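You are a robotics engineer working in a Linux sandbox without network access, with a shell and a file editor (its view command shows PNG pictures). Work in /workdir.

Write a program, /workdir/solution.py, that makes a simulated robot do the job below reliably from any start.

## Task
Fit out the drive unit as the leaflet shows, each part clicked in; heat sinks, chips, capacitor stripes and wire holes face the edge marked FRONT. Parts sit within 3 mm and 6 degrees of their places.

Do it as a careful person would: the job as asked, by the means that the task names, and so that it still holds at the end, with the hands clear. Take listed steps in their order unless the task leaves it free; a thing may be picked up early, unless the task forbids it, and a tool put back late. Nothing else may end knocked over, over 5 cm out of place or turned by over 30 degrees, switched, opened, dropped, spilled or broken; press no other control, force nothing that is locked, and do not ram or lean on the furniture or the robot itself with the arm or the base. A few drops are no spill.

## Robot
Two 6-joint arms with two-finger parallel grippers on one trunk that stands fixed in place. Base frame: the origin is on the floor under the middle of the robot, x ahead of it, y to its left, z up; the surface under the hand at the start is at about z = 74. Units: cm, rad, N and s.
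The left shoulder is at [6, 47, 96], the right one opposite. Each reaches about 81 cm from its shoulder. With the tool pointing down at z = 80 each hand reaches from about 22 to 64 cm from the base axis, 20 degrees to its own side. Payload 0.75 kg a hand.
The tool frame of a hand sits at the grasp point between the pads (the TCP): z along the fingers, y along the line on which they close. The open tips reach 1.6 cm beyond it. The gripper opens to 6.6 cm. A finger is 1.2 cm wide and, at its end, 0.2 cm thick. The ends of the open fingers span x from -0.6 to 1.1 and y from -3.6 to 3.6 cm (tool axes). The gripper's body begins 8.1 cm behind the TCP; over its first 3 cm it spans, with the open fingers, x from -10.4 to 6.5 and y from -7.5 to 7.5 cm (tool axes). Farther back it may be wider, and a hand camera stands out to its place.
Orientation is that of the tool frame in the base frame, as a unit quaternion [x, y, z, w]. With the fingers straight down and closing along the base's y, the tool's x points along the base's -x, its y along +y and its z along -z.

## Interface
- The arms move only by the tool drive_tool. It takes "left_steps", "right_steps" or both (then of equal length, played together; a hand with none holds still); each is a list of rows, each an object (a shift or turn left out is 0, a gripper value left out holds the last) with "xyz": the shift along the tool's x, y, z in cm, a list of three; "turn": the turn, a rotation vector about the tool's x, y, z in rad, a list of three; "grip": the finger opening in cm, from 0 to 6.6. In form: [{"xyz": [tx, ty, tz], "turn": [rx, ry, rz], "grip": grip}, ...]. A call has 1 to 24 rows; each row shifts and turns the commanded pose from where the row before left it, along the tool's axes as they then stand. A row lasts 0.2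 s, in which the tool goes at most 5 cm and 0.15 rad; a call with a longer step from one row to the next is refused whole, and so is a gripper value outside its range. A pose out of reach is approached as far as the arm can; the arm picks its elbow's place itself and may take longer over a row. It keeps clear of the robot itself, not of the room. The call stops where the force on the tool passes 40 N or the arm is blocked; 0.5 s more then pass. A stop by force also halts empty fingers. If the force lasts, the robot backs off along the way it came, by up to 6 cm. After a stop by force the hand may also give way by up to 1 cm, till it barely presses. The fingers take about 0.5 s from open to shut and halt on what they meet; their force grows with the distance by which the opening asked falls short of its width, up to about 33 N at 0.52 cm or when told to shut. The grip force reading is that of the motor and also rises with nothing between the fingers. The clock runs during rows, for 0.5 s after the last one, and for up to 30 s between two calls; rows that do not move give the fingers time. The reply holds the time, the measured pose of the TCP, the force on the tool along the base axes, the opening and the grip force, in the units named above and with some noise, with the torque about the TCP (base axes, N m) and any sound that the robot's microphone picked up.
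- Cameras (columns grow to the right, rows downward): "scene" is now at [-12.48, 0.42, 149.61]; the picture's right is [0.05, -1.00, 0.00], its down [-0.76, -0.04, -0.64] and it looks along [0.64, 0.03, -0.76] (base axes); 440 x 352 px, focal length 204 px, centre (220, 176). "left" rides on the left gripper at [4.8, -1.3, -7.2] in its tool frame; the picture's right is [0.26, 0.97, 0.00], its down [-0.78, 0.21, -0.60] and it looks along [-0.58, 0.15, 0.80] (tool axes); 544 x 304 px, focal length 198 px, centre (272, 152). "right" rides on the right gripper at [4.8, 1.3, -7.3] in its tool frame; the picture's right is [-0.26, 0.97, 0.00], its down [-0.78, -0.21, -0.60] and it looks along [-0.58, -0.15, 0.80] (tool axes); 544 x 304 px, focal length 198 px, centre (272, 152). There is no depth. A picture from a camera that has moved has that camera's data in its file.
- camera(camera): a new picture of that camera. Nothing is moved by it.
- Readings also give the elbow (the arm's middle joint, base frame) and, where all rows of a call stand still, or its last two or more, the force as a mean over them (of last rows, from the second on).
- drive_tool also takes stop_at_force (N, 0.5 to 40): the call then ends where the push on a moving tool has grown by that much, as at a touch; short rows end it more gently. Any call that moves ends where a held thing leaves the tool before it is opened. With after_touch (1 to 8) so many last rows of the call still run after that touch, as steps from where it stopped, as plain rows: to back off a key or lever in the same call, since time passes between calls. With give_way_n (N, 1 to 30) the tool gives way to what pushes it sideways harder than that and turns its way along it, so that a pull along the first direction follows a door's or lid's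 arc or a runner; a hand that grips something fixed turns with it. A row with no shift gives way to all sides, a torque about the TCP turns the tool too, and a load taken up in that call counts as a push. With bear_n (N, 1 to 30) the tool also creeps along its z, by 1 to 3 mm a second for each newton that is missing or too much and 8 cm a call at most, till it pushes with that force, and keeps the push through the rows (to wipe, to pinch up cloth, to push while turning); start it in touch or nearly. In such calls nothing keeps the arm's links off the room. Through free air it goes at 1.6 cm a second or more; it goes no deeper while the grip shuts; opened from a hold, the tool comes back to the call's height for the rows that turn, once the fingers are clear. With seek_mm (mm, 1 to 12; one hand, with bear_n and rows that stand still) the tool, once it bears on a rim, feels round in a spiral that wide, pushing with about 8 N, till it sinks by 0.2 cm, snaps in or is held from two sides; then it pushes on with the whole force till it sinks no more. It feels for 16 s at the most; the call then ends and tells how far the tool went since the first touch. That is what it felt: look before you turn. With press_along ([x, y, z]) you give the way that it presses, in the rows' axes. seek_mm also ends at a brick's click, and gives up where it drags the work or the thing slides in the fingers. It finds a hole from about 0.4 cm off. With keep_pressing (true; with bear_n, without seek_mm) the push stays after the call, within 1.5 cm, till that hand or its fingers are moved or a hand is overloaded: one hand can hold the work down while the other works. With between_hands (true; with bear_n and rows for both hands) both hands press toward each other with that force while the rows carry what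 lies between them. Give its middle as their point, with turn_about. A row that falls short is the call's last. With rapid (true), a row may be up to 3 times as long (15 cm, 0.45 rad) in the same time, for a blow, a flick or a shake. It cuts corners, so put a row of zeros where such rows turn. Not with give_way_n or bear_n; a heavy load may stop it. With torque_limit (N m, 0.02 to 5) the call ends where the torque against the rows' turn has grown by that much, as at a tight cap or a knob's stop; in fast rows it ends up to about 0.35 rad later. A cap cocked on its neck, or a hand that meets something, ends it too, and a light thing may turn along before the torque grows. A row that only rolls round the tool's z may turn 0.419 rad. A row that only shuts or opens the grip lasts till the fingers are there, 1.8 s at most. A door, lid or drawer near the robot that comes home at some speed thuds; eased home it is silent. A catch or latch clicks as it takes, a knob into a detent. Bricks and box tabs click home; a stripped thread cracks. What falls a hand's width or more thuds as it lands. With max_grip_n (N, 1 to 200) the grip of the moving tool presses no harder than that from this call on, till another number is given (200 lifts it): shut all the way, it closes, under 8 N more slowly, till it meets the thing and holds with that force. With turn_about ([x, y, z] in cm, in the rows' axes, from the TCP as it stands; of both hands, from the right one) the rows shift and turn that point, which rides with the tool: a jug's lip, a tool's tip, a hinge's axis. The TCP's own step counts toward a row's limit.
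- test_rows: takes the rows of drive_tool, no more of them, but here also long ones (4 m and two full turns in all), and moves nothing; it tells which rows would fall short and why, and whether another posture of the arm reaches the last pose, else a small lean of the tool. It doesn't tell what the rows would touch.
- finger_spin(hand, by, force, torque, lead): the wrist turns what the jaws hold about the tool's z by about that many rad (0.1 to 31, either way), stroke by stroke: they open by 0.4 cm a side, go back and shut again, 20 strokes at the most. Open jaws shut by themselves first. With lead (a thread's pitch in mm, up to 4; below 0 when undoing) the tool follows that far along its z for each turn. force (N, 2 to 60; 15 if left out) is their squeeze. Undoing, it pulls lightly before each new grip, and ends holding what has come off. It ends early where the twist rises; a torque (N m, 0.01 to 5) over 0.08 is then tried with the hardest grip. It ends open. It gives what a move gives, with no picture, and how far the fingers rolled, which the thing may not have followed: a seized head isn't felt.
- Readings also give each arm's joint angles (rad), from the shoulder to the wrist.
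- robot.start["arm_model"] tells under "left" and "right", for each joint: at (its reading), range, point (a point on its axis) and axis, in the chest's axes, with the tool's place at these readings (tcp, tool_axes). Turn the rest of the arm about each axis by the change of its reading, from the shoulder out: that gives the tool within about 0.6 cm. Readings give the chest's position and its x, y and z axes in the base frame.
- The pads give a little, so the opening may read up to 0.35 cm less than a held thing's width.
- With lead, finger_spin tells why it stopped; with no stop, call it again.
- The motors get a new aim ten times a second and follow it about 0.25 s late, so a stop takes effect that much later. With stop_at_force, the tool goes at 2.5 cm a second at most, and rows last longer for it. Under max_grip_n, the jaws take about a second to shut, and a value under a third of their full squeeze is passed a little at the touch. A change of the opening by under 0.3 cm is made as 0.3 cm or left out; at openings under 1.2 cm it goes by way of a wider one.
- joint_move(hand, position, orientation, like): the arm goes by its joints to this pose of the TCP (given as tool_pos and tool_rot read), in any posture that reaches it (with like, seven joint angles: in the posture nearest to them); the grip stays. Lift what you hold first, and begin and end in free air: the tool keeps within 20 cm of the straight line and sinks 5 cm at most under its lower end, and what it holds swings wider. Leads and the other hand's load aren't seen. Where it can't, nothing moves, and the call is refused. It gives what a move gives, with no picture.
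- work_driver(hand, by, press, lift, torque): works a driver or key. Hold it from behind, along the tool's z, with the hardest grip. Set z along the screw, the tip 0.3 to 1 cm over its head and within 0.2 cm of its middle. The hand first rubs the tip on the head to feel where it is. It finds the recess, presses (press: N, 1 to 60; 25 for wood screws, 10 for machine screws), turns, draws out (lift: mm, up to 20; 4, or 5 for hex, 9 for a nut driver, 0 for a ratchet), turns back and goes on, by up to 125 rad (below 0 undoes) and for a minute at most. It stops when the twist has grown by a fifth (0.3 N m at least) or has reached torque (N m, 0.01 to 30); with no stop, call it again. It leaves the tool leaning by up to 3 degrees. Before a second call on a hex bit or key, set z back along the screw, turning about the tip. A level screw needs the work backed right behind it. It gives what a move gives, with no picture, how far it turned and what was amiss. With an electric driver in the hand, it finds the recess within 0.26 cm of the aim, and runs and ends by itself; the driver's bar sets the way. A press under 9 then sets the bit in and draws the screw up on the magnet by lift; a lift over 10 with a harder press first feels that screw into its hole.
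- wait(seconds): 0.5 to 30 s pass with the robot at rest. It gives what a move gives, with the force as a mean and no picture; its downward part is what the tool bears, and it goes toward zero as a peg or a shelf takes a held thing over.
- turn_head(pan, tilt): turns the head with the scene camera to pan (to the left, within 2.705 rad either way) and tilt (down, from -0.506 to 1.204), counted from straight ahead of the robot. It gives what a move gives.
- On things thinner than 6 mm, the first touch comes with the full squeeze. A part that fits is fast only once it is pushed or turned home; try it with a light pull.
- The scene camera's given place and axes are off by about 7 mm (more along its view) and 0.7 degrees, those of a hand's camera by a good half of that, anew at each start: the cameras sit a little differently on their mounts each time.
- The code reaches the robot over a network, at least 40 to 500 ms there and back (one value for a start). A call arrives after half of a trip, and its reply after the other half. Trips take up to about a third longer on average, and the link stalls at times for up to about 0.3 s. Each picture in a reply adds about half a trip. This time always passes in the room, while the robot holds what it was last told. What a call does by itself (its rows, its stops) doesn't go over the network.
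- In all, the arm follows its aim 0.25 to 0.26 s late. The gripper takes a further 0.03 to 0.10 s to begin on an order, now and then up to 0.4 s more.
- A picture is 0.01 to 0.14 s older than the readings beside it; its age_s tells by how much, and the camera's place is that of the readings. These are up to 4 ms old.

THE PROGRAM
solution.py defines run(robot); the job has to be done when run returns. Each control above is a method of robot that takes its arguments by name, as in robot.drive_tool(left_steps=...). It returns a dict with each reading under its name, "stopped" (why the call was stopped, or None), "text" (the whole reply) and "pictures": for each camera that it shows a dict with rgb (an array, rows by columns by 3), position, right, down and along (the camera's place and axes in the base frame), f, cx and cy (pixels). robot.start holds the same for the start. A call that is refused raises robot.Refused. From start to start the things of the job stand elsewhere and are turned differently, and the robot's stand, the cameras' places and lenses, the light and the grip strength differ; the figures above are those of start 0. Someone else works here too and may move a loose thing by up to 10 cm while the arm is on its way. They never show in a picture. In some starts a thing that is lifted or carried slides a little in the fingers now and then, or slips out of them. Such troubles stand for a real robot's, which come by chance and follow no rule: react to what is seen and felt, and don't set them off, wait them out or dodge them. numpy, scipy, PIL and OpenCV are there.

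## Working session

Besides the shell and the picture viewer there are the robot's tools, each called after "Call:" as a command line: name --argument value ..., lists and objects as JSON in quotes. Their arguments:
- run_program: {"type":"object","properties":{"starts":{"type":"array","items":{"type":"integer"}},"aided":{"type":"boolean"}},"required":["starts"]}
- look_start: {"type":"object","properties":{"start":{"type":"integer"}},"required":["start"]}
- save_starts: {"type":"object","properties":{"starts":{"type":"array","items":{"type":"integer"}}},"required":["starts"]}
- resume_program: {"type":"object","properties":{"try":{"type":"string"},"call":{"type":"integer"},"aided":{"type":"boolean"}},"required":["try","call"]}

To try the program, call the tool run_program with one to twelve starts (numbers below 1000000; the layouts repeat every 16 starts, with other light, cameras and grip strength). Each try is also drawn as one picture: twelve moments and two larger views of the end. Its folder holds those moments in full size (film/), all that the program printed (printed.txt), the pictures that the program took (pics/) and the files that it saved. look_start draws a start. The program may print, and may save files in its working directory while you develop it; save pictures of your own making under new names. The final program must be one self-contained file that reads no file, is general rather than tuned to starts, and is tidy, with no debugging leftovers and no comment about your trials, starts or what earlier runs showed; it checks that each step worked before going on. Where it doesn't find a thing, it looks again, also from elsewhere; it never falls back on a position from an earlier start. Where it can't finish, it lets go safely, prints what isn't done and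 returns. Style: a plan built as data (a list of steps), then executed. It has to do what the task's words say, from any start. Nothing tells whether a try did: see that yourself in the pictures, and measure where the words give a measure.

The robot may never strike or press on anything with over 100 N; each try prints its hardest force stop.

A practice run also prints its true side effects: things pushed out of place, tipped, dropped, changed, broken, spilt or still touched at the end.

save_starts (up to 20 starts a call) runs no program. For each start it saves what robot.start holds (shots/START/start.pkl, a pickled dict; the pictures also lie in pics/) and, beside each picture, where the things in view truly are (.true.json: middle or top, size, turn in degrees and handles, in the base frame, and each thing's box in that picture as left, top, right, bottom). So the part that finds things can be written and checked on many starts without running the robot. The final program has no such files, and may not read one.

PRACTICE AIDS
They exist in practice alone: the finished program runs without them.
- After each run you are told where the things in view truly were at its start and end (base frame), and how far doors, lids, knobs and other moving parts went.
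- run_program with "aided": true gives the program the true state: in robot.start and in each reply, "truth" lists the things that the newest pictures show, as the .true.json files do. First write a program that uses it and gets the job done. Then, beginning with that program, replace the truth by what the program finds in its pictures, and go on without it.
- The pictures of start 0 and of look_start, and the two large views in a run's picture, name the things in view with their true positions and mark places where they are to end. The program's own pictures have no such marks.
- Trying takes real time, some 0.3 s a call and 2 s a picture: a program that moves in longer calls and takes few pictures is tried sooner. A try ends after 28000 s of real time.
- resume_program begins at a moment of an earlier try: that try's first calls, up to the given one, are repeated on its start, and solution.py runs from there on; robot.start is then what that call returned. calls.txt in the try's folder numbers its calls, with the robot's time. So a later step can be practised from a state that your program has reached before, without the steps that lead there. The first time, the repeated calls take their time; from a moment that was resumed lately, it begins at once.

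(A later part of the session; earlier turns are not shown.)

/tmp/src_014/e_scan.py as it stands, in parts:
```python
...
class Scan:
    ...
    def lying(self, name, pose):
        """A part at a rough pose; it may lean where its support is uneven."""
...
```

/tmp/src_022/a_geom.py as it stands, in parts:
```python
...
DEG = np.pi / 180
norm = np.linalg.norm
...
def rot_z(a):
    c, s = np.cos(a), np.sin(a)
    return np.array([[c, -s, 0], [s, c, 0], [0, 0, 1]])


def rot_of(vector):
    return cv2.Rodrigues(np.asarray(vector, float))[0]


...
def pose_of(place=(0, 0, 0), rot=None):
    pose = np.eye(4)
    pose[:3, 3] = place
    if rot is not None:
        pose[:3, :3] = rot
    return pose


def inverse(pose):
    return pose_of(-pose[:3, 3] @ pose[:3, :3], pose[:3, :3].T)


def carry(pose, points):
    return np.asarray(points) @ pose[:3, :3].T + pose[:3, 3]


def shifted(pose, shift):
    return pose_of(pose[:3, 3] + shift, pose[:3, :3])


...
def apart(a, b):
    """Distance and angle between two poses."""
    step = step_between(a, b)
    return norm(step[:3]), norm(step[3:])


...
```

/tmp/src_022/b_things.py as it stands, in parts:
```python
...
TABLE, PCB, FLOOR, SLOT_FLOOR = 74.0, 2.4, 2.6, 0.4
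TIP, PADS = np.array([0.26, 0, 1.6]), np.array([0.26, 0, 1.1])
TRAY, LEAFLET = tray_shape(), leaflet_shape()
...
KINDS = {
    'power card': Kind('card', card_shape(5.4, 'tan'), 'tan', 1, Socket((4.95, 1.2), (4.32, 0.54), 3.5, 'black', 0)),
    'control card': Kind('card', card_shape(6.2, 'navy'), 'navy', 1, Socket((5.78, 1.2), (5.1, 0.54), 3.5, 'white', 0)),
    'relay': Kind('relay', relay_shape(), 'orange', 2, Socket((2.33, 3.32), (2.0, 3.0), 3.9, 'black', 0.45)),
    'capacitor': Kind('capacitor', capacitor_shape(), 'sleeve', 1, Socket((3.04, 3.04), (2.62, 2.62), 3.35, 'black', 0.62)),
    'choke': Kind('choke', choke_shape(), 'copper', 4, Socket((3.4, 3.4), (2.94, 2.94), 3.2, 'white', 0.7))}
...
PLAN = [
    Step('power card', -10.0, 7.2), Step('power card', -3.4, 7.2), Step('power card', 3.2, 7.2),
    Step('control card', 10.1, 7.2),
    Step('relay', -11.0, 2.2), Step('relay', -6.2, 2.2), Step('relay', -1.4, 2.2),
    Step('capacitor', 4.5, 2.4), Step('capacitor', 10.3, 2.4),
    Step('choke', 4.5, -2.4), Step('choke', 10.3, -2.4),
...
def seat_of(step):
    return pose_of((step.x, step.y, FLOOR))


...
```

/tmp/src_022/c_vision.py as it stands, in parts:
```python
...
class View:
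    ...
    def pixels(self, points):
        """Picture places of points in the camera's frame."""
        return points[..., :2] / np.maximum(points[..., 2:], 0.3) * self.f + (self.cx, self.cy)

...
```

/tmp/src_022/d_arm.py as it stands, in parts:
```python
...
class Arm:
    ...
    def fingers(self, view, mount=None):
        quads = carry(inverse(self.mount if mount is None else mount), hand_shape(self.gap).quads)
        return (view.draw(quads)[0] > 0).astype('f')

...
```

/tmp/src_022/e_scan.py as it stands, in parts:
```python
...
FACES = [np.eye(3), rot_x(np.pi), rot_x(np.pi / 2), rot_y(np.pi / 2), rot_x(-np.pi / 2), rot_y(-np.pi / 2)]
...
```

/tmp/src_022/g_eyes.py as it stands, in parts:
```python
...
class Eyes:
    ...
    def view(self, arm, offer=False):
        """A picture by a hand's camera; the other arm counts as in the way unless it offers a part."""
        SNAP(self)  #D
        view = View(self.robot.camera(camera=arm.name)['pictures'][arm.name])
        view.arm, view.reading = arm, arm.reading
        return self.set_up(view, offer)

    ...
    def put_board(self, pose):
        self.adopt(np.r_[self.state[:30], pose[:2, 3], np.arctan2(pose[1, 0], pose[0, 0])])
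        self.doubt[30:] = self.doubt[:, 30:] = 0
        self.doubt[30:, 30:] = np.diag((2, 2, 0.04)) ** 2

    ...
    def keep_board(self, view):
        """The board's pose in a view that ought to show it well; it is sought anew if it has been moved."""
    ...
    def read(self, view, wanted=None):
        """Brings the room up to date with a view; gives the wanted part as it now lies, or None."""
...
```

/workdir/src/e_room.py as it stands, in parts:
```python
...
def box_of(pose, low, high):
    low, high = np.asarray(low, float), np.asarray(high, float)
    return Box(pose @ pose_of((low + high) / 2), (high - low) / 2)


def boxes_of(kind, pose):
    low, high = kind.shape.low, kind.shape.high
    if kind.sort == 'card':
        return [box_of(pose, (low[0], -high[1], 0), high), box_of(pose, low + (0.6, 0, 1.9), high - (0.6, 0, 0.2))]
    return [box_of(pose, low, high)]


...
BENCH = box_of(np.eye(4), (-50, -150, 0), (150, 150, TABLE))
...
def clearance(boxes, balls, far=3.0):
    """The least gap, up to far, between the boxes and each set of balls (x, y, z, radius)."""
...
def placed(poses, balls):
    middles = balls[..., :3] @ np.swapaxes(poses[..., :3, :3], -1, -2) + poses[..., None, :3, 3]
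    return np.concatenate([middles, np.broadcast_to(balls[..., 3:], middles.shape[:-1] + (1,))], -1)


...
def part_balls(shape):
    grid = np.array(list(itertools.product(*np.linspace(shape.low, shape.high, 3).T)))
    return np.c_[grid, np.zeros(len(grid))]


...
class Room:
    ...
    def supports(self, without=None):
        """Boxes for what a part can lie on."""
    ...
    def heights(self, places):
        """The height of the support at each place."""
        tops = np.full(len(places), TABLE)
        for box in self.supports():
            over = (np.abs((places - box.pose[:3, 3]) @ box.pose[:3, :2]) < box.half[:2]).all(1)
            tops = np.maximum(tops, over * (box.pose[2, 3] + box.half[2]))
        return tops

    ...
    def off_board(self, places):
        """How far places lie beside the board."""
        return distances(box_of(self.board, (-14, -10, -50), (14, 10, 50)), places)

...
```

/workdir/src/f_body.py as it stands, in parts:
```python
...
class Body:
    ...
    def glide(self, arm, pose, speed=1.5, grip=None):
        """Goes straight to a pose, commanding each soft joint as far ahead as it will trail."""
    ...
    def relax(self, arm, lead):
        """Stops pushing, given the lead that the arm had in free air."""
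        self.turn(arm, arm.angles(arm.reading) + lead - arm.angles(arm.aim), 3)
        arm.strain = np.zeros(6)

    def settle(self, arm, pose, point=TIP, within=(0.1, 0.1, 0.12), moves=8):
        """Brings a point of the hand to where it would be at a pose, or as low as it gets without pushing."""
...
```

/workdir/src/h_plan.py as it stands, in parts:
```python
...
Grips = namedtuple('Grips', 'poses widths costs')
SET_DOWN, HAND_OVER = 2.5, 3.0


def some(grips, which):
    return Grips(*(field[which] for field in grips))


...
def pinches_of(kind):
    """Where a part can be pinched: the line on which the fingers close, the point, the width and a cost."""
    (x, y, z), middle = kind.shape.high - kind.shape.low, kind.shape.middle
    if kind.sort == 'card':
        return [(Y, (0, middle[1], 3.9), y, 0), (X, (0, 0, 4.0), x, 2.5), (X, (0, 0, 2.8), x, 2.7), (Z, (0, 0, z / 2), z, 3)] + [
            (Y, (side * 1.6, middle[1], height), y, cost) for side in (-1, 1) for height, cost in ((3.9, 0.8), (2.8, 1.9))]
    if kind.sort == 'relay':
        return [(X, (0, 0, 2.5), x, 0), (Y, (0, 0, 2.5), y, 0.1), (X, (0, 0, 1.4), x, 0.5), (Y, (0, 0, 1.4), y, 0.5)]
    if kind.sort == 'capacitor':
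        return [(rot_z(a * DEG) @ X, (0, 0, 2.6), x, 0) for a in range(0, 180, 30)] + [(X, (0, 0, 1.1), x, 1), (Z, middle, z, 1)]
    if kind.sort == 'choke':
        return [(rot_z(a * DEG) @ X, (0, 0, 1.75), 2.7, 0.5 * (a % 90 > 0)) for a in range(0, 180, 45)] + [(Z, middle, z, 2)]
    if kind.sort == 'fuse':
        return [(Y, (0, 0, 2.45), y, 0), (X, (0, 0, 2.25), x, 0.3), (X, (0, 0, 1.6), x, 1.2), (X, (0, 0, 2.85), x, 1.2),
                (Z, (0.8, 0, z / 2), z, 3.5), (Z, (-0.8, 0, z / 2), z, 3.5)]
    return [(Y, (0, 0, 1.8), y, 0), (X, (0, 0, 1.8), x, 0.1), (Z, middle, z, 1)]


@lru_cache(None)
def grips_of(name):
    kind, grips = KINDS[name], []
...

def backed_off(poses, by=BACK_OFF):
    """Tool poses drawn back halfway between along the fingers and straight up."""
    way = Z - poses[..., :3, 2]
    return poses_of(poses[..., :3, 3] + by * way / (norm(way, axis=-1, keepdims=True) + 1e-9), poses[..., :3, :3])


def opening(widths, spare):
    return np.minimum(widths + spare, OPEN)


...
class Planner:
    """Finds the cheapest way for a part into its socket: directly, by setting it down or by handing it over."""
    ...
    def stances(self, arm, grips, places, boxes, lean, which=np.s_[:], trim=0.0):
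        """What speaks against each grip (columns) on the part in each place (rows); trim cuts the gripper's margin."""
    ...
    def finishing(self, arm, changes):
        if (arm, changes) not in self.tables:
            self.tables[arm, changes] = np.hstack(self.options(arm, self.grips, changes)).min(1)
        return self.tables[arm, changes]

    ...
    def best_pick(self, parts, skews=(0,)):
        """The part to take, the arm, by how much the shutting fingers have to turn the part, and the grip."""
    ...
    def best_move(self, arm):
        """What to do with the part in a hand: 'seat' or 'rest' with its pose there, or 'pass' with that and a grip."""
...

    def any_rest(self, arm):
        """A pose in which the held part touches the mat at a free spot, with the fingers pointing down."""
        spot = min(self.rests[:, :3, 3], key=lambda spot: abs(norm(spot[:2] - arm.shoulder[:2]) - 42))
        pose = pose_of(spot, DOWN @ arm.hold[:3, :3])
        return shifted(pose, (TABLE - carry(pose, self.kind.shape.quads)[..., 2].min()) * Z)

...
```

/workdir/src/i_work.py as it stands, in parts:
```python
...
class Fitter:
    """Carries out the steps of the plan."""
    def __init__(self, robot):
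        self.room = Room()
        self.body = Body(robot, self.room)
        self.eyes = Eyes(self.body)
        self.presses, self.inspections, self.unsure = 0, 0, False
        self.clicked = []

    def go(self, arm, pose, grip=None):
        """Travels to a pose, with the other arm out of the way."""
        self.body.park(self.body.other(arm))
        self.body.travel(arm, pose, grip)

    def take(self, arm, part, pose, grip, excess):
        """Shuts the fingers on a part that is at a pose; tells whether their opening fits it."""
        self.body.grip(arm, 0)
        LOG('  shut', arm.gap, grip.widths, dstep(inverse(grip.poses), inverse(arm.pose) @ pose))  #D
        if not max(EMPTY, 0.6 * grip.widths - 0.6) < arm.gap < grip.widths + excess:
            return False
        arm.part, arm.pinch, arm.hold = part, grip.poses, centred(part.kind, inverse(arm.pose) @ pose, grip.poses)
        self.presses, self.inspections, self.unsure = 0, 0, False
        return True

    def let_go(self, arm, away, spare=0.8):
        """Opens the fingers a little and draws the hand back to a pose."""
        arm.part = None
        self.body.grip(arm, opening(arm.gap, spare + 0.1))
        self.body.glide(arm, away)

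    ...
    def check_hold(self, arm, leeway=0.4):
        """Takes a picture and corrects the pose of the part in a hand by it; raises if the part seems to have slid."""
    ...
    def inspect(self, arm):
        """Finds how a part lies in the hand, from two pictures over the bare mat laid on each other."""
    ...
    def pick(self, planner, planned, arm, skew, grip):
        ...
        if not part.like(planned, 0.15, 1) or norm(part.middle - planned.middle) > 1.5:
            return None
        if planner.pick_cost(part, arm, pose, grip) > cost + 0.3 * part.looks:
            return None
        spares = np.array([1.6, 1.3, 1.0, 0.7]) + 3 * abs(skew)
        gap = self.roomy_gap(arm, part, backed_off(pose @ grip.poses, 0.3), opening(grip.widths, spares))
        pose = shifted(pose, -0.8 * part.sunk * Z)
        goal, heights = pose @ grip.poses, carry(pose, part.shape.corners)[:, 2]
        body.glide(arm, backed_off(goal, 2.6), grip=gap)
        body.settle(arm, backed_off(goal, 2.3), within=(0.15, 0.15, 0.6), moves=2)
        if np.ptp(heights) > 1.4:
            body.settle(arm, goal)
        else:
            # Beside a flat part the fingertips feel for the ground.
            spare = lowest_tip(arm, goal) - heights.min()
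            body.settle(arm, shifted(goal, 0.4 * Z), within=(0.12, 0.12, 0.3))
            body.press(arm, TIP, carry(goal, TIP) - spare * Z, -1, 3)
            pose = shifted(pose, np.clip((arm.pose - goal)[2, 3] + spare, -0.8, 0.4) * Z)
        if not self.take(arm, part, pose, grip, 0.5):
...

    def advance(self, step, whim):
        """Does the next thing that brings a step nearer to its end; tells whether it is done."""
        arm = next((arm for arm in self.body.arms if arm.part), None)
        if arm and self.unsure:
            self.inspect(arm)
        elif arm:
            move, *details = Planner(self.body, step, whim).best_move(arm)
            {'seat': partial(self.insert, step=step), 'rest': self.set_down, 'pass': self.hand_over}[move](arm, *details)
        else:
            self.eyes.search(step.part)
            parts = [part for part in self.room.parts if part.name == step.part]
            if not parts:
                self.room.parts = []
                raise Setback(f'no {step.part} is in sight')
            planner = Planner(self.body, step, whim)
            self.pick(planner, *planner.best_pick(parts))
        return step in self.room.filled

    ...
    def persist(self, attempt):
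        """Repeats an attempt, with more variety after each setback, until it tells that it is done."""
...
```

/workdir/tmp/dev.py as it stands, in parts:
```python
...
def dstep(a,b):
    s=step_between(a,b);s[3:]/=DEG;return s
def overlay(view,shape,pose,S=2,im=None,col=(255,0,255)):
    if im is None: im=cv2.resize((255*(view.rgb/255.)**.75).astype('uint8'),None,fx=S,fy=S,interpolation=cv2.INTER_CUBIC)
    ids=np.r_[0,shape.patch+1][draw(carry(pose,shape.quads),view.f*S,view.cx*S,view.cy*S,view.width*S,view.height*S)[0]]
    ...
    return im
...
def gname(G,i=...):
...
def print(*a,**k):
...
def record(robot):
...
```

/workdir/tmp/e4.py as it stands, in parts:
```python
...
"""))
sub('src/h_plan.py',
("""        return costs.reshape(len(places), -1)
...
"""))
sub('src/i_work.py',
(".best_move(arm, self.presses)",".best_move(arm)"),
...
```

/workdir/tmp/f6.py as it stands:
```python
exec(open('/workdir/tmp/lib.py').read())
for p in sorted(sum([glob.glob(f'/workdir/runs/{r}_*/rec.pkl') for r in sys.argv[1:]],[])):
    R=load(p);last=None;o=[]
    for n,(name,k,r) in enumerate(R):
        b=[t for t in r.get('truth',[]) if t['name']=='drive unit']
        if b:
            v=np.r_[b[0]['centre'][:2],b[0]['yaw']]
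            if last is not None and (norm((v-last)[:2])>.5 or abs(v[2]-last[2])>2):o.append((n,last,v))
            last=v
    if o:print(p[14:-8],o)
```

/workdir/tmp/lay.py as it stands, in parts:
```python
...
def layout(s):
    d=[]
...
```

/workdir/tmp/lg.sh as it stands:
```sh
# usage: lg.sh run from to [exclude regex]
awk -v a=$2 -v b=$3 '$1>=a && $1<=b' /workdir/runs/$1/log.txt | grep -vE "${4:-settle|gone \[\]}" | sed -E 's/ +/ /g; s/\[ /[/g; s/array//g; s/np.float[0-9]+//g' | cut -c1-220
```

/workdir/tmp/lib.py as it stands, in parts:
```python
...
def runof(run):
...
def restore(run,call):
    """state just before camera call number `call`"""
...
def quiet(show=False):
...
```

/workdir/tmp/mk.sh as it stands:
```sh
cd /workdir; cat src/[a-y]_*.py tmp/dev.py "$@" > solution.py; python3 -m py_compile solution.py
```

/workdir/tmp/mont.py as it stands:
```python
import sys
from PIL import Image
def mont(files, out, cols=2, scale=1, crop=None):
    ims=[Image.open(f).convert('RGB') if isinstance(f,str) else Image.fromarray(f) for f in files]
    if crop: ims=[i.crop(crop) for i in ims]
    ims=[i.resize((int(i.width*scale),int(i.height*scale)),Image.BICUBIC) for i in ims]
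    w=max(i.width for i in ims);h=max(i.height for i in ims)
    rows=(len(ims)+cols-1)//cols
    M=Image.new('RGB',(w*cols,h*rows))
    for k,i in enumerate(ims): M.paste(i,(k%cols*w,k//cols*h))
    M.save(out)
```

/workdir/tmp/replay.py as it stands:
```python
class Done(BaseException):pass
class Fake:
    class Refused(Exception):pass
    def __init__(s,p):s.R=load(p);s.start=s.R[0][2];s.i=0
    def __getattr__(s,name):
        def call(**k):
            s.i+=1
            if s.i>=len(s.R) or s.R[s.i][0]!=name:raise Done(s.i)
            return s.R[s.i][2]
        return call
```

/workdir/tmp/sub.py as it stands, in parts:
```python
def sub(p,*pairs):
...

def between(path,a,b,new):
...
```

View /workdir/tmp/a.png

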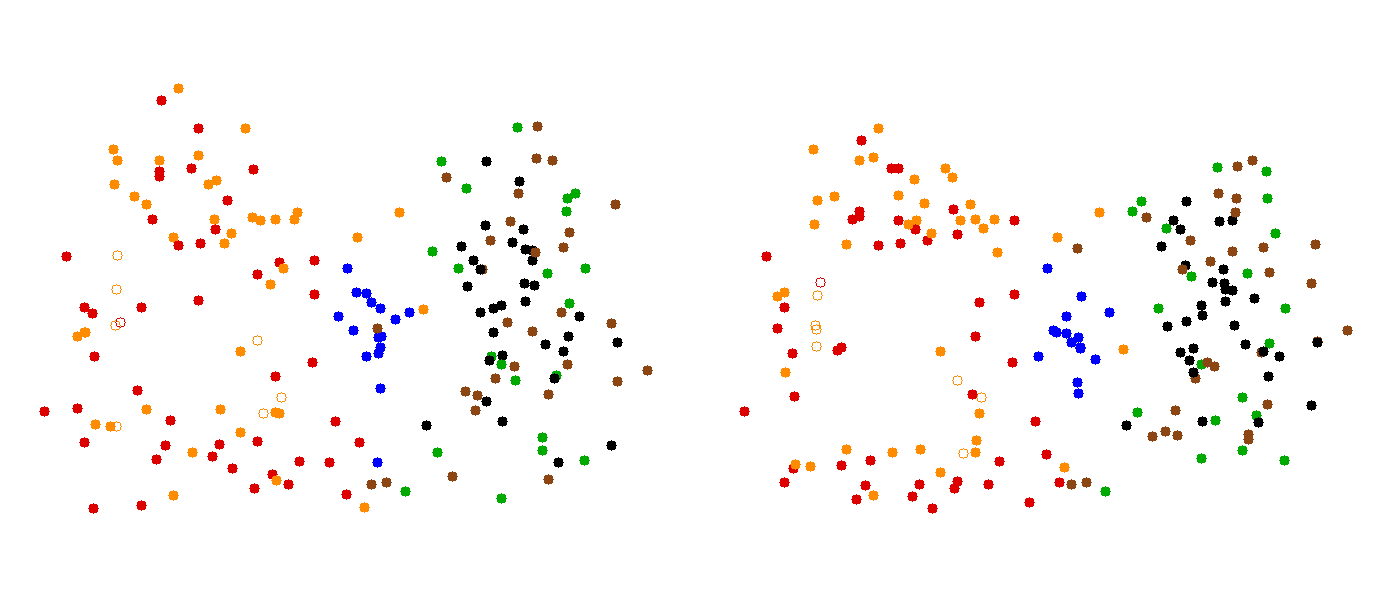

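```bash
cd /workdir && grep -n "FACES" src/e_scan.py | head -3; cat > tmp/f8.py <<'E'
exec(open('/workdir/tmp/lib.py').read())
quiet()
rng=np.random.default_rng(1)
name=sys.argv[1];sort=KINDS[name].sort
P=[]
for s in range(16):
    d=layout(s);pc=[t for t in d if t['name']=='control card'][0]['centre']
    P+=[np.array(t['centre'][:2])-(pc[0],pc[1]*(sort in('fuse','relay'))) for t in d if t['name'].endswith(sort)]
out=[]
for s in range(64,76):
    run=f'022_start{s}';fake,S=runof(run);F=restore(run,sorted(S)[14]+1)
    d=layout(s%16);pc=[t for t in d if t['name']=='control card'][0]['centre']
    k=[i for i,x in enumerate(PLAN) if x.part==name][0];step=PLAN[k]
    F.room.filled=tuple(PLAN[:k]);done={x.part for x in PLAN[:k+1]}
    base=[p for p in F.room.parts if p.name not in done];F.room.parts=list(base)
    for a in F.body.arms:a.part=None
    pl=Planner(F.body,step);n=0
    while n<int(sys.argv[2]):
        xy=P[rng.integers(len(P))]+(pc[0],pc[1]*(sort in('fuse','relay')))+rng.normal(0,2.5,2)
        sh=KINDS[name].shape;rot=rot_z(rng.uniform(0,6.28))@(FACES[2] if sort=='fuse' else FACES[0])
        pose=pose_of((*xy,TABLE-((sh.quads-sh.middle)@rot[2]).min())-rot@sh.middle,rot)
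        F.room.parts=list(base)
        h=F.room.heights(carry(pose,part_balls(sh)[:,:3]))
        if np.ptp(h)>.01 or h[0]>75.5 or (h[0]>74.1 and rng.random()<.8):continue
        pose=shifted(pose,(h[0]-TABLE)*Z)
        if clearance([b for p in base for b in boxes_of(p.kind,p.pose)]+F.room.leaflet,placed(pose,part_balls(sh)))<.5:continue
        part=F.room.lying(name,pose);part.rivals=[part];F.room.parts.append(part);n+=1
        pl.trim=0;info=[]
        LOG=lambda *a:info.append(a)
        try:pl.best_pick([part]);r=(info[-1][2],info[-1][4],pl.trim)
        except Setback:r=(99,99,9)
        far=min(norm(xy-a.shoulder[:2]) for a in F.body.arms)
        out.append((s,*xy,far,*r,clearance([b for b in F.room.supports() if b is not BENCH],placed(pose,part_balls(sh))),pose))
pickle.dump(out,open(f'/workdir/tmp/feas_{sort}.pkl','wb'))
A=np.array([o[:-1] for o in out])
print(name,len(A),'total>8,12,inf',[(A[:,4]>x).mean().round(3) for x in (8,12,50)],'pick>3.5,5',[(A[:,5]>x).mean().round(3) for x in (3.5,5)],'trim',(A[:,6]>0).mean())
print(A[(A[:,4]>12)|(A[:,5]>5)|(A[:,6]>0)].round(1))
E
(timeout 560 python3 tmp/f8.py 'blue fuse' 25 > tmp/o1.txt 2>&1 &  (timeout 280 python3 tmp/f8.py relay 15; timeout 280 python3 tmp/f8.py '3-way terminal block' 15) > tmp/o2.txt 2>&1; wait); cat tmp/o1.txt tmp/o2.txt
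```

```text
6:FACES = [np.eye(3), rot_x(np.pi), rot_x(np.pi / 2), rot_y(np.pi / 2), rot_x(-np.pi / 2), rot_y(-np.pi / 2)]
42:        return FACES[:2] + [FACES[2] @ rot_z(roll) for roll in np.arange(6) * np.pi / 3]
44:        return FACES[::2]
blue fuse 300 total>8,12,inf [np.float64(0.253), np.float64(0.12), np.float64(0.03)] pick>3.5,5 [np.float64(0.05), np.float64(0.04)] trim 0.03
[[64.  21.8 24.2 27.7 12.4  0.8  0.   3. ]
 [65.  21.5  5.1 44.7 13.9  1.5  0.   3. ]
 [65.  20.4 32.2 20.6 12.5  0.2  0.   3. ]
 [65.  64.5 27.6 61.6 12.1  0.5  0.   3. ]
 [65.  21.6 13.1 37.4 12.1  0.5  0.   3. ]
 [65.  20.5  4.9 44.6 12.5  0.2  0.   3. ]
 [66.  62.7 23.7 61.3 12.1  0.6  0.   0.8]
 [66.  65.3  6.7 71.8 11.6  7.2  0.   3. ]
 [66.  61.8 16.4 63.7 12.4  0.2  0.   0.4]
 [67.  66.  16.2 67.4 14.4  2.1  0.   3. ]
 [67.  71.5 25.9 68.8 13.2  0.7  0.   3. ]
 [68.  64.4 16.2 66.  12.8  0.6  0.   2.9]
 [68.  63.6  7.5 69.8 13.8  1.2  0.   3. ]
 [68.  66.8 21.6 65.9 12.8  0.4  0.   3. ]
 [70.  67.6 13.8 70.  15.4  1.6  0.   3. ]
 [70.  68.8 28.6 65.5 13.3  0.4  0.   3. ]
 [71.  17.7  0.3 48.2 99.  99.   9.   0.4]
 [71.  16.4 28.  21.7 99.  99.   9.   3. ]
 [71.  14.  34.8 14.5 99.  99.   9.   3. ]
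 [71.  10.5 34.3 13.5 99.  99.   9.   3. ]
 [71.  13.3  5.4 42.2 99.  99.   9.   3. ]
 [71.  17.2 -4.2 44.3 99.  99.   9.   0.4]
 [71.  15.6 20.4 28.3 99.  99.   9.   3. ]
 [71.  12.9 32.  16.5 99.  99.   9.   3. ]
 [71.  18.3 44.5 12.5 18.4 12.6  0.   3. ]
 [71.  17.2 16.6 32.4 99.  99.   9.   3. ]
 [72.  69.3 31.1 65.2 12.9  0.5  0.   3. ]
 [72.  61.5 18.  62.6 12.2  0.8  0.   3. ]
 [73.  62.7 19.  63.3 12.2  0.6  0.   2.2]
 [73.  22.  33.2 21.1 12.3  0.2  0.   3. ]
 [74.  70.2 25.7 67.6 13.1  0.8  0.   3. ]
 [74.  68.  19.6 67.8 12.8  0.6  0.   3. ]
 [74.  73.2 21.4 71.9 11.3  7.1  0.   3. ]
 [74.  65.2 16.6 66.6 12.5  0.4  0.   3. ]
 [74.  71.6 31.8 67.3 14.   1.1  0.   3. ]
 [74.  62.6 20.1 62.7 12.4  0.9  0.   1.1]
 [75.  64.2 34.6 59.5 12.8  0.5  0.   3. ]
 [75.  68.4 36.8 63.2 12.1  0.6  0.   3. ]]
relay 180 total>8,12,inf [np.float64(0.106), np.float64(0.017), np.float64(0.006)] pick>3.5,5 [np.float64(0.039), np.float64(0.022)] trim 0.005555555555555556
[[66.  76.9 30.  72.9 10.1  8.1  0.   3. ]
 [66.  78.4 39.6 72.8 10.2  8.2  0.   3. ]
 [68.  78.8 31.4 74.5 99.  99.   9.   3. ]
 [68.  66.9  9.  71.8  7.4  5.3  0.   3. ]
 [70.  67.6 15.7 69.1 12.5  1.5  0.   3. ]
 [70.  66.4 10.9 70.4 12.7  1.6  0.   2.6]]
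3-way terminal block 180 total>8,12,inf [np.float64(0.022), np.float64(0.011), np.float64(0.0)] pick>3.5,5 [np.float64(0.028), np.float64(0.022)] trim 0.0
[[ 66.   65.9 -13.5  68.6  12.5   9.3   0.    3. ]
 [ 67.   76.7 -30.6  72.5   9.9   5.7   0.    3. ]
 [ 70.   67.8 -14.6  69.7  13.1   6.6   0.    3. ]
 [ 71.   18.5 -22.6  27.4  11.2   8.    0.    3. ]]
```

```bash
cd /workdir && cat > tmp/f9.py <<'E'
exec(open('/workdir/tmp/lib.py').read())
quiet()
rng=np.random.default_rng(int(sys.argv[1]))
F=restore('022_start67',343)
B=[[t for t in layout(s) if t['name']=='drive unit'][0]['centre'][:2] for s in range(16)]
F.room.parts=[];F.room.tray=None;F.room.leaflet=[]
def worst(board):
    F.room.board=board;o=[];far=0
    for i,step in enumerate(PLAN):
        d=min(norm(((board@seat_of(step))[:3,3]-a.shoulder)[:2]) for a in F.body.arms);far=max(far,d)
        F.room.filled=tuple(PLAN[:i]);pl=Planner(F.body,step)
        o.append(min(pl.finishing(a,0).min() for a in F.body.arms) if d>64 else 0)
    return far,np.array(o)
N=int(sys.argv[2]);bad=0
for _ in range(N):
    xy=B[rng.integers(16)]+rng.normal(0,2,2);yaw=-90+rng.normal(0,2) if rng.random()<.5 else rng.uniform(-180,180)
    far,o=worst(pose_of((*xy,74),rot_z(yaw*DEG)))
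    if o.max()>5:
        bad+=1
        far2,o2=worst(pose_of((xy[0]-3.5,xy[1],74),rot_z(yaw*DEG)))
        print(xy.round(),round(yaw),'far %.1f'%far,[(i,PLAN[i].part[-5:],round(float(o[i]),1)) for i in range(18) if o[i]>5],'-> %.1f'%o2.max())
print(bad,N)
E
(timeout 570 python3 tmp/f9.py 1 60 > tmp/o1.txt 2>&1 & timeout 570 python3 tmp/f9.py 2 60 > tmp/o2.txt 2>&1; wait); cat tmp/o1.txt tmp/o2.txt
```

```text
[52.  3.] -90 far 70.7 [(2, ' card', 7.2)] -> 2.4
[51. -1.] -174 far 71.9 [(4, 'relay', inf), (11, ' fuse', inf)] -> 5.4
[52. -3.] -92 far 70.9 [(1, ' card', 6.7)] -> 2.3
[ 52. -12.] -91 far 70.1 [(0, ' card', 6.4)] -> 2.1
4 60
[52. -5.] -10 far 73.5 [(3, ' card', inf)] -> 2.4
[56. -2.] -90 far 72.7 [(1, ' card', inf), (2, ' card', 6.8), (6, 'relay', inf)] -> 4.1
[ 52. -11.] -91 far 70.1 [(0, ' card', 6.4)] -> 2.1
[58.  1.] -91 far 73.9 [(1, ' card', 7.3), (2, ' card', inf), (3, ' card', 5.8)] -> inf
[54.  2.] 17 far 73.5 [(10, 'choke', inf), (17, 'block', inf)] -> inf
[53. -2.] 168 far 73.8 [(4, 'relay', inf), (5, 'relay', 5.9), (11, ' fuse', inf), (14, 'block', inf)] -> inf
[54. -0.] -89 far 70.3 [(2, ' card', 6.7)] -> 2.5
[48. -7.] 164 far 69.5 [(14, 'block', inf)] -> 2.1
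[50. -7.] 176 far 71.9 [(14, 'block', inf)] -> 3.7
[55.  2.] -94 far 72.1 [(1, ' card', 6.0), (2, ' card', inf)] -> 3.5
10 60
```

```bash
cd /workdir && cat > tmp/e5.py <<'E'
from sub import *
between('src/h_plan.py',"@lru_cache(None)\ndef grips_of","def backed_off",'''def grips_for(pinches, shallow=False):
    """The grips at these pinches from all sides; shallow ones take only the very tips of the fingers."""
    grips = []
    for (line, point, width, cost), angle, flip in itertools.product(pinches, np.arange(0, 360, 7.5) * DEG, (1, -1)):
        along = rot_of(line * angle) @ (X if line[2] else -Z)
        rot = np.c_[np.cross(flip * line, along), flip * line, along]
        for depth in (0.5, 0.2, -0.05) if shallow else (0.5, -0.05) if cost > 2 else (0.5,):
            grips.append((pose_of(point + depth * along - rot @ TIP, rot), width, cost + 4.5 * (0.5 - depth) ** 2))
    return Grips(*map(np.array, zip(*grips)))


@lru_cache(None)
def grips_of(name):
    return grips_for(pinches_of(KINDS[name]), KINDS[name].sort == 'fuse')


''')
sub('src/h_plan.py',
("for a in range(0, 180, 30)] + [(X, (0, 0, 1.1)","for a in range(0, 180, 15)] + [(X, (0, 0, 1.1)"),
("SET_DOWN, HAND_OVER = 2.5, 3.0\n","""SET_DOWN, HAND_OVER = 2.5, 3.0
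# A board with a socket beyond the easy reach of both arms is drawn nearer, by so much at most.
EASY_REACH, MOST_TOW = 69.0, 3.7
"""),
("    def any_rest(self, arm):",'''    def tow_shift(self, towed):
        """The shift that brings the empty sockets within easy reach, given the shift so far; or None."""
        room, shoulders = self.room, [arm.shoulder[:2] for arm in self.body.arms]
        sockets = carry(room.board, [(step.x, step.y, 0) for step in PLAN if step not in room.filled])
        things = [box for part in room.parts for box in boxes_of(part.kind, part.pose) if room.off_board(part.middle) > 0]
        tray = [] if room.tray is None else [box_of(room.tray, TRAY.low, TRAY.high)]
        plate = np.array([(x, y, 0.4, 0) for x in np.linspace(-14, 14, 21) for y in np.linspace(-9.7, 9.7, 15)])

        def reach(shift):
            return cdist((sockets + shift)[:, :2], shoulders).min(1).max()

        def cost(shift):
            balls = placed(shifted(room.board, shift), plate)
            return (max(reach(shift), EASY_REACH - 2.5) + 0.1 * norm(shift)
                    - 0.4 * clearance(things, balls, 1.5) - 5 * clearance(tray, balls, 0.7))

        shifts = [rot_z(angle * DEG) @ X * share * MOST_TOW - towed for angle in range(0, 360, 10) for share in (0.7, 1)]
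        shift = min(shifts, key=cost) if reach(0) > EASY_REACH else None
        return shift if shift is not None and reach(shift) < reach(0) - 1 else None

    def best_tow(self, shift):
        """The arm, and the grip on an empty socket, by which to shift the board."""
        sockets = [(step, KINDS[step.part].socket) for step in PLAN if step not in self.room.filled]
        grips = grips_for([(line, (step.x, step.y, socket.top - 0.3), width, 2 * (3.9 - socket.top))
                           for step, socket in sockets for line, width in zip((X, Y), socket.outer) if width < 4])
        lever = np.abs(grips.poses[:, :3, 3] @ self.room.board[:3, :3].T @ np.cross(shift, Z)) / norm(shift)
        costs = np.array([self.stances(arm, grips, self.room.board[None], self.boxes, 2.5)[0] for arm in self.body.arms])
        which, grip = np.unravel_index((costs + grips.costs + 0.7 * lever).argmin(), costs.shape)
        LOG(' tow', shift, which, costs[which, grip], lever[grip], gname(grips, grip))  #D
        return self.body.arms[which], some(grips, grip)

    def any_rest(self, arm):'''))
sub('src/i_work.py',
("        self.clicked = []\n","        self.clicked, self.tows = [], []\n"),
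("""        body.glide(arm, backed_off(goal, 2.6), grip=gap)
        body.settle(arm, backed_off(goal, 2.3), within=(0.15, 0.15, 0.6), moves=2)
""","""        self.approach(arm, goal, gap)
"""),
("    def take(self, arm, part,",'''    def approach(self, arm, goal, gap):
        """Lines the fingers up just short of a pose."""
        self.body.glide(arm, backed_off(goal, 2.6), grip=gap)
        self.body.settle(arm, backed_off(goal, 2.3), within=(0.15, 0.15, 0.6), moves=2)

    def take(self, arm, part,'''),
("    def advance(self, step, whim):",'''    def tow(self, shift, arm, grip):
        """Draws the board nearer by one of its empty sockets."""
        body, gap = self.body, opening(grip.widths, 1.2)
        self.tows.append(np.zeros(3))
        self.go(arm, backed_off(self.room.board @ grip.poses), gap)
        planned, board = self.room.board, self.eyes.keep_board(self.eyes.view(arm))
        if apart(planned, board)[0] > 1:
            return
        self.approach(arm, board @ grip.poses, gap)
        body.settle(arm, board @ grip.poses, within=(0.15, 0.15, 0.2))
        start, lead = arm.pose, arm.lead
        try:
            body.grip(arm, 0)
            for speed in (0.35, 0.2):
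                body.glide(arm, shifted(start, shift), speed)
                LOG('  towing', (arm.pose - start)[:3, 3], arm.gap, REC.last[arm.name + '_contact_force'])  #D
            body.relax(arm, lead)
        finally:
            self.tows[-1] = (arm.pose - start)[:3, 3] * (1, 1, 0)
            self.eyes.put_board(shifted(self.room.board, self.tows[-1]))
            self.let_go(arm, backed_off(arm.pose), 1.1)
        self.tows[-1] = (self.eyes.keep_board(self.eyes.view(arm)) - board)[:3, 3] * (1, 1, 0)
        LOG('  TOWED', self.tows[-1], dstep(board, self.room.board))  #D

    def advance(self, step, whim):'''),
("""        if arm and self.unsure:
            self.inspect(arm)
        elif arm:
            move, *details = Planner(self.body, step, whim).best_move(arm)
            {'seat': partial(self.insert, step=step), 'rest': self.set_down, 'pass': self.hand_over}[move](arm, *details)
""","""        shift = None if arm or len(self.tows) > 3 else Planner(self.body, step).tow_shift(sum(self.tows))
        if arm and self.unsure:
            self.inspect(arm)
        elif arm:
            move, *details = Planner(self.body, step, whim).best_move(arm)
            {'seat': partial(self.insert, step=step), 'rest': self.set_down, 'pass': self.hand_over}[move](arm, *details)
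        elif shift is not None:
            self.tow(shift, *Planner(self.body, step).best_tow(shift))
"""))
E
PYTHONPATH=tmp python3 tmp/e5.py; cat > tmp/x_short.py <<'E'
PLAN_ALL=PLAN
def run(robot):
    robot=record(robot);f=Fitter(robot)
    f.persist(f.prepare)
    f.persist(partial(f.advance,PLAN[0]))
    LOG('END')
E
sh tmp/mk.sh tmp/x_short.py; cat > tmp/f4.py <<'E'
exec(open('/workdir/tmp/lib.py').read())
quiet(True)
for s in range(64,76):
    run=f'022_start{s}';fake,S=runof(run);F=restore(run,sorted(S)[14]+1)
    pl=Planner(F.body,PLAN[0]);t=time.process_time();sh=pl.tow_shift(0)
    print(s,sh)
    if sh is not None:pl.best_tow(sh);print(time.process_time()-t)
E
python3 tmp/f4.py
```

```text
64 None
65 None
66 None
67 [-3.64  0.64  0.  ]
 tow [-3.64  0.64  0.  ] 1 0.8 0.55 close[1. 0. 0.] along[ 0.    0.26 -0.97] tip[-11.    2.3   3.1]
0.196238146
68 None
69 None
70 [-3.64 -0.64  0.  ]
 tow [-3.64 -0.64  0.  ] 1 0.94 2.12 close[0. 1. 0.] along[-0.26  0.   -0.97] tip[-1.5  2.2  3.1]
0.20735554000000023
71 None
72 None
73 [-3.64 -0.64  0.  ]
 tow [-3.64 -0.64  0.  ] 0 1.15 1.88 close[1. 0. 0.] along[ 0.    0.38 -0.92] tip[-1.4 -2.3  3. ]
0.19674856599999968
74 None
75 None
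```

Call:
run_program --starts '[67,70,73]' --aided true

```text
start 67: the program ran to its end; ended at 140 s after 80 calls; force stops 0; side effects: none; picture: runs/023_start67/film.png
truly, at the start (base frame, cm): drive unit middle [48.0, 2.0, 76.0], turned -4.0 degrees; power card middle [57.5, 32.0, 77.0], turned -90.0 degrees; power card middle [57.5, 25.0, 77.0], turned -90.0 degrees; power card middle [57.5, 18.0, 77.0], turned -90.0 degrees; control card middle [52.0, 22.0, 77.0], turned -90.0 degrees; relay middle [67.4, 38.7, 75.8], turned -154.0 degrees; relay middle [55.6, 38.8, 74.9], turned 141.0 degrees; relay middle [48.8, -12.2, 75.8], turned 28.0 degrees; capacitor middle [48.5, -21.7, 76.0], turned -79.0 degrees; capacitor middle [64.8, -28.2, 76.0], turned -121.0 degrees; choke middle [38.2, -33.0, 75.2], turned -49.0 degrees; choke middle [48.5, -35.3, 75.2], turned 28.0 degrees; blue fuse middle [32.0, 21.7, 74.4], turned 124.0 degrees; red fuse middle [62.4, 20.5, 74.4], turned -142.0 degrees; yellow fuse middle [74.9, 31.4, 74.4], turned -31.0 degrees; three-way terminal block middle [54.0, -18.1, 75.3], turned 42.0 degrees
truly, at the end (base frame, cm): drive unit middle [42.2, 0.8, 76.0], turned -4.0 degrees; power card middle [32.7, 8.0, 79.3], turned -4.0 degrees; control card middle [52.0, 22.0, 77.0], turned -90.0 degrees; relay middle [55.6, 38.8, 74.9], turned 141.0 degrees; relay middle [48.8, -12.2, 75.8], turned 28.0 degrees; capacitor middle [48.5, -21.7, 76.0], turned -79.0 degrees; capacitor middle [64.8, -28.2, 76.0], turned -121.0 degrees; choke middle [38.2, -33.0, 75.2], turned -49.0 degrees; choke middle [48.5, -35.3, 75.2], turned 28.0 degrees; blue fuse middle [32.0, 21.7, 74.4], turned 124.0 degrees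; three-way terminal block middle [54.0, -18.1, 75.3], turned 42.0 degrees; five-way terminal block middle [62.3, -17.1, 75.3], turned -119.0 degrees; two-way terminal block middle [43.1, -25.5, 75.3], turned -49.0 degrees; four-way terminal block middle [56.5, -13.2, 75.3], turned -21.0 degrees

start 70: the program ran to its end; ended at 199 s after 119 calls; force stops 0; side effects: none; picture: runs/023_start70/film.png
truly, at the start (base frame, cm): drive unit middle [50.8, -2.8, 76.0], turned -165.0 degrees; power card middle [57.5, 32.0, 77.0], turned -90.0 degrees; power card middle [57.5, 25.0, 77.0], turned -90.0 degrees; power card middle [57.5, 18.0, 77.0], turned -90.0 degrees; control card middle [52.0, 22.0, 77.0], turned -90.0 degrees; relay middle [36.3, 33.9, 75.8], turned -149.0 degrees; relay middle [62.0, 33.9, 75.8], turned -131.0 degrees; relay middle [51.3, 38.9, 74.9], turned -107.0 degrees; capacitor middle [56.2, -30.4, 76.0], turned -76.0 degrees; capacitor middle [48.0, -38.3, 76.0], turned -96.0 degrees; choke middle [38.1, -21.2, 75.2], turned 52.0 degrees; choke middle [71.7, -31.2, 75.2], turned -82.0 degrees; blue fuse middle [29.0, 19.6, 74.4], turned -156.0 degrees; red fuse middle [71.4, 25.2, 74.4], turned 84.0 degrees; yellow fuse middle [66.3, 16.1, 74.4], turned -75.0 degrees; three-way terminal block middle [40.0, -27.6, 75.3], turned -131.0 degrees
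truly, at the end (base frame, cm): drive unit middle [46.7, -3.4, 76.0], turned -166.0 degrees; power card middle [57.8, -7.3, 79.4], turned -165.0 degrees; power card middle [57.5, 25.0, 77.0], turned -90.0 degrees; power card middle [57.5, 18.0, 77.0], turned -90.0 degrees; control card middle [52.0, 22.0, 77.0], turned -90.0 degrees; relay middle [36.3, 33.9, 75.8], turned -149.0 degrees; relay middle [62.0, 33.9, 75.8], turned -131.0 degrees; relay middle [51.3, 38.9, 74.9], turned -107.0 degrees; capacitor middle [56.2, -30.4, 76.0], turned -76.0 degrees; capacitor middle [48.0, -38.3, 76.0], turned -96.0 degrees; choke middle [38.1, -21.2, 75.2], turned 52.0 degrees; blue fuse middle [29.0, 19.6, 74.4], turned -156.0 degrees; red fuse middle [71.4, 25.2, 74.4], turned 84.0 degrees; yellow fuse middle [66.3, 16.1, 74.4], turned -75.0 degrees; three-way terminal block middle [40.0, -27.6, 75.3], turned -131.0 degrees; five-way terminal block middle [38.9, -33.0, 75.3], turned -129.0 degrees

start 73: the program ran to its end; ended at 210 s after 112 calls; force stops 0; side effects: none; picture: runs/023_start73/film.png
truly, at the start (base frame, cm): drive unit middle [54.0, 0.5, 76.0], turned -89.0 degrees; power card middle [52.5, 37.0, 77.0], turned -90.0 degrees; power card middle [52.5, 30.0, 77.0], turned -90.0 degrees; power card middle [52.5, 23.0, 77.0], turned -90.0 degrees; control card middle [47.0, 27.0, 77.0], turned -90.0 degrees; relay middle [68.8, 39.5, 75.8], turned 172.0 degrees; relay middle [35.8, 11.7, 75.8], turned -173.0 degrees; relay middle [43.6, 18.2, 76.2], turned 102.0 degrees; capacitor middle [34.3, -12.7, 76.0], turned -45.0 degrees; capacitor middle [56.7, -18.6, 76.0], turned -69.0 degrees; choke middle [57.4, -23.4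, 75.2], turned 2.0 degrees; choke middle [26.9, -3.5, 75.2], turned -1.0 degrees; blue fuse middle [26.9, 10.2, 74.4], turned 130.0 degrees; red fuse middle [57.1, 24.9, 75.6], turned 0.0 degrees; yellow fuse middle [34.8, 2.4, 74.4], turned 129.0 degrees; three-way terminal block middle [29.9, -39.0, 75.3], turned -114.0 degrees
truly, at the end (base frame, cm): drive unit middle [51.4, 0.2, 76.0], turned -87.0 degrees; power card middle [57.4, 10.5, 79.3], turned -87.0 degrees; power card middle [52.5, 30.0, 77.0], turned -90.0 degrees; power card middle [52.5, 23.0, 77.0], turned -90.0 degrees; control card middle [47.0, 27.0, 77.0], turned -90.0 degrees; relay middle [68.8, 39.5, 75.8], turned 172.0 degrees; relay middle [35.8, 11.7, 75.8], turned -173.0 degrees; relay middle [43.6, 18.2, 76.2], turned 102.0 degrees; capacitor middle [34.3, -12.7, 76.0], turned -45.0 degrees; capacitor middle [56.7, -18.6, 76.0], turned -69.0 degrees; choke middle [57.4, -23.4, 75.2], turned 2.0 degrees; choke middle [26.9, -3.5, 75.2], turned -1.0 degrees; blue fuse middle [26.9, 10.2, 74.4], turned 130.0 degrees; yellow fuse middle [34.8, 2.4, 74.4], turned 129.0 degrees; three-way terminal block middle [29.9, -39.0, 75.3], turned -114.0 degrees; five-way terminal block middle [40.7, -0.2, 75.3], turned 93.0 degrees
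```

```bash
cd /workdir && sh tmp/mk.sh; grep -E "tow|TOWED|SETBACK" runs/023_*/log.txt | cut -c9-220; python3 tmp/f6.py 023
```

```text
_start70/log.txt:45 80  tow [-3.64 -0.64  0.  ] 1 0.92 2.13 close[0. 1. 0.] along[-0.26  0.   -0.97] tip[-1.5  2.2  3.1]
_start70/log.txt:57 107   towing [-2.75 -1.62 -0.04] 3.33 [20.1, 12.9, -3.7]
_start70/log.txt:58 110   towing [-4.23 -0.72  0.1 ] 3.33 [-7.0, -12.3, -11.5]
_start70/log.txt:62 115   TOWED [-4.16 -0.46 -0.  ] [ 4.14 -0.62  0.05 -0.39  0.02 -0.91]
_start73/log.txt:48 94  tow [-3.64 -0.64  0.  ] 0 1.15 1.9 close[1. 0. 0.] along[ 0.    0.38 -0.92] tip[-1.4 -2.3  3. ]
_start73/log.txt:59 118   towing [-1.93  0.55  0.01] 3.35 [20.7, -13.6, -3.8]
_start73/log.txt:60 122   towing [-3.25  0.26  0.03] 3.35 [11.2, 4.6, -3.5]
_start73/log.txt:64 128   TOWED [-2.7   0.44  0.  ] [-0.47 -2.69  0.    0.07 -0.03  2.09]
_start73/log.txt:64 128  tow [-0.77 -1.71  0.  ] 0 0.95 0.89 close[-1.  0.  0.] along[ 0.    0.26 -0.97] tip[-6.2  2.3  3.1]
_start73/log.txt:73 147   towing [ 0.08 -0.1  -0.16] 2.35 [-17.8, 25.7, 6.3]
_start73/log.txt:74 151   towing [ 0.15 -0.82 -0.13] 2.35 [0.5, 14.3, 4.8]
_start73/log.txt:78 156   TOWED [ 0.24 -0.82  0.  ] [ 0.82  0.18  0.01 -0.09 -0.09 -0.05]
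023_start67 [(9, array([48.,  2., -4.]), array([42.2,  0.8, -4. ]))]
023_start70 [(57, array([  50.8,   -2.8, -165. ]), array([  48.3,   -4.2, -168. ])), (58, array([  48.3,   -4.2, -168. ]), array([  46.7,   -3.4, -166. ]))]
023_start73 [(59, array([ 54. ,   0.5, -89. ]), array([ 52.3,   1.2, -88. ])), (60, array([ 52.3,   1.2, -88. ]), array([ 51.3,   1. , -87. ])), (74, array([ 51.3,   0.9, -87. ]), array([ 51.4,   0.2, -87. ]))]
```

```bash
cd /workdir && cat > tmp/e6.py <<'E'
from sub import *
sub('src/i_work.py',("""            for speed in (0.35, 0.2):
                body.glide(arm, shifted(start, shift), speed)
""","""            for share in (0.35, 0.55, 0.75, 0.9, 1):
                body.glide(arm, shifted(start, share * shift), 0.3)
"""))
sub('src/h_plan.py',("reach(0) - 1 else","reach(0) - 1.2 else"),("69.0, 3.7","69.0, 3.6"))
E
PYTHONPATH=tmp python3 tmp/e6.py; grep -H "SEEN capacitor True" runs/02[12]_*/log.txt | sed -E 's/runs.//; s/.log.txt//; s/ +/ /g; s/SEEN capacitor True//' | python3 -c "
import sys,re
o=[]
for l in sys.stdin:
    v=re.findall(r'-?\d+\.?\d*',l.split('[',1)[1]);
    if len(v)>=12:o.append((abs(float(v[10])),l.split()[0],'believed',v[5],'lean',v[6],'true',v[10]))
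for x in sorted(o)[-12:]:print(*x[1:])
import numpy as np;print(len(o),np.sqrt(np.mean([x[0]**2 for x in o])))
"
```

```text
021_start49:367 believed -0.79 lean 29.88 true -2.0
021_start51:355 believed -0.39 lean 30.41 true 2.0
021_start54:458 believed -0.05 lean 1.1 true -2.0
021_start58:435 believed -0.51 lean 22.7 true -2.0
022_start65:399 believed -0.24 lean 29.85 true -2.0
022_start68:366 believed -0.24 lean 0.81 true -2.0
022_start73:399 believed 0.2 lean 22.39 true -2.0
022_start73:433 believed 0.2 lean 13.73 true -2.0
022_start66:421 believed 0.04 lean 5.91 true 3.0
022_start69:449 believed 0.61 lean 0.86 true 3.0
021_start50:378 believed 0.21 lean 6.64 true 4.0
022_start64:434 believed -0.27 lean 21.91 true -5.0
47 1.5436899699759195
```

```bash
cd /workdir && sh tmp/lg.sh 022_start64 400 434 'settle|blob|gone|tray' | cut -c1-200; cat > tmp/g1.py <<'E'
exec(open('/workdir/tmp/lib.py').read())
quiet()
ims=[]
for run,end in (('022_start64',434),('021_start50',378),('022_start69',449),('022_start66',421)):
    fake,S=runof(run);n=max(k+1 for k in S if k<end)
    F=restore(run,n);a=F.arm;v=F.check_hold(a)
    T=fake.R[n][2]['truth'];c=min((t for t in T if t['name']=='capacitor'),key=lambda t:norm(np.array(t['centre'])-a.pose[:3,3]));b=[t for t in T if t['name']=='drive unit'][0]
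    B=F.eyes.keep_board(v)
    print(run,n,'true yaw',c['yaw']-b['yaw'],c['tilt'],'believed',dstep(B,a.pose@a.hold)[3:])
    P=inverse(a.mount)@a.hold;u,w=v.pixels(carry(P,(0,0,3))).astype(int)
    for im in (overlay(v,a.part.shape,pose_of((0,0,-50)),S=4),overlay(v,a.part.shape,P,S=4)):
        ims.append(im[4*w-190:4*w+190,4*u-180:4*u+180])
cv2.imwrite('/workdir/tmp/a.png',np.vstack([np.hstack(ims[::2]),np.hstack(ims[1::2])])[...,::-1])
E
python3 tmp/g1.py
```

```text
401 672 wanted ('capacitor', 0.88, 3.7, ([-0.01, 0.36, -0.25, 0.1 , -0.5 , -0.05]), 2)
401 672 make sure capacitor [1.0, 0.82]
403 675 wanted ('capacitor', 0.93, 1.4, ([-0.05, -0.03, -0.05, 0.24, 0.14, -0.46]), 1)
403 675 plan 0 1.13 pick 0.34 skew 0.0 right close[0. 1. 0.] along[0.38 0. -0.92] tip[0.2 0. 2.1]
405 678 wanted ('capacitor', 0.89, 3.6, ([0.03, 0.06, -0.25, -0.19, -0.03, 0.61]), 1)
405 678 cost 0.34 0.34 sunk 0.24
410 686 shut 2.37 2.49 [0.12 -0.09 0.05 -0.28 -0.28 0.26]
413 690 hold firm 0.89 2023 loose 0.89 2057 [-0. -0. 0. -0.05 -0.01 1.35]
413 690 move 0 0.67 0
415 696 hold firm 0.79 1458 loose 0.8 1474 [0. 0. -0. 0.02 -0.02 0.57]
415 696 board 0.77 1.07 [-0.05 0.03 -0.01 -0.02 0.09 -0.25]
417 698 hold firm 0.64 1261 loose 0.71 1327 [-0.09 -0.02 0.05 -0.37 0.29 5.89]
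417 698 board 0.77 0.78 [-0.01 0.04 0.02 -0.01 0.18 -0.08]
418 701 over [-0.12 0.03 1.44 0.09 0.38 -0.1 ]
419 702 press [-0.05 -0.13 1.08] load 0.0 -2.0 0.22
420 704 press [0.14 0.06 1.03] load 0.0 -0.2 0.22
421 705 press [0.18 0.12 1.03] load 0.2 0.2 0.04
422 706 press [-0.02 -0. 0.84] load 0.0 -0.7 0.04
423 707 press [-0.06 0.01 0.77] load 0.6 0.6 0.22
424 708 press [-0.07 0.03 0.74] load 0.0 -0.2 0.22
425 710 press [0.01 0.05 0.66] load 0.7 0.7 0.22
426 711 press [0.03 0.07 0.62] load 1.9 1.9 0.22
427 712 press [0.04 0.08 0.62] load 3.46 4.2 0.22
428 713 press [-0.03 -0.04 0.21] load 0.0 -0.7 0.22
429 715 press [-0.01 -0.01 0.04] load 0.92 10.2 0.3
430 716 press [0. -0.01 0.09] load 3.41 5.6 0.3
431 718 press [-0. -0.01 0.03] load 5.11 11.6 0.3
432 719 << ['heard: snap']
432 719 press [0. 0.01 -0.02] load 7.9 7.9 0.45
434 720 SEEN capacitor True [0.02 -0. -0.01 0.38 0.29 -0.27] lean 21.91 [('true', ([-0.06, -0.32, 0.1 ]), -5.0, 1)]
022_start64 417 true yaw -1.0 0 believed [-0.24 -0.09  1.61]
021_start50 362 true yaw 3.0 1 believed [ 0.21 -0.35 -0.5 ]
022_start69 434 true yaw 2.0 1 believed [-0.1  -0.02 -0.4 ]
022_start66 407 true yaw 2.0 1 believed [-0.08 -0.33 -0.61]
```

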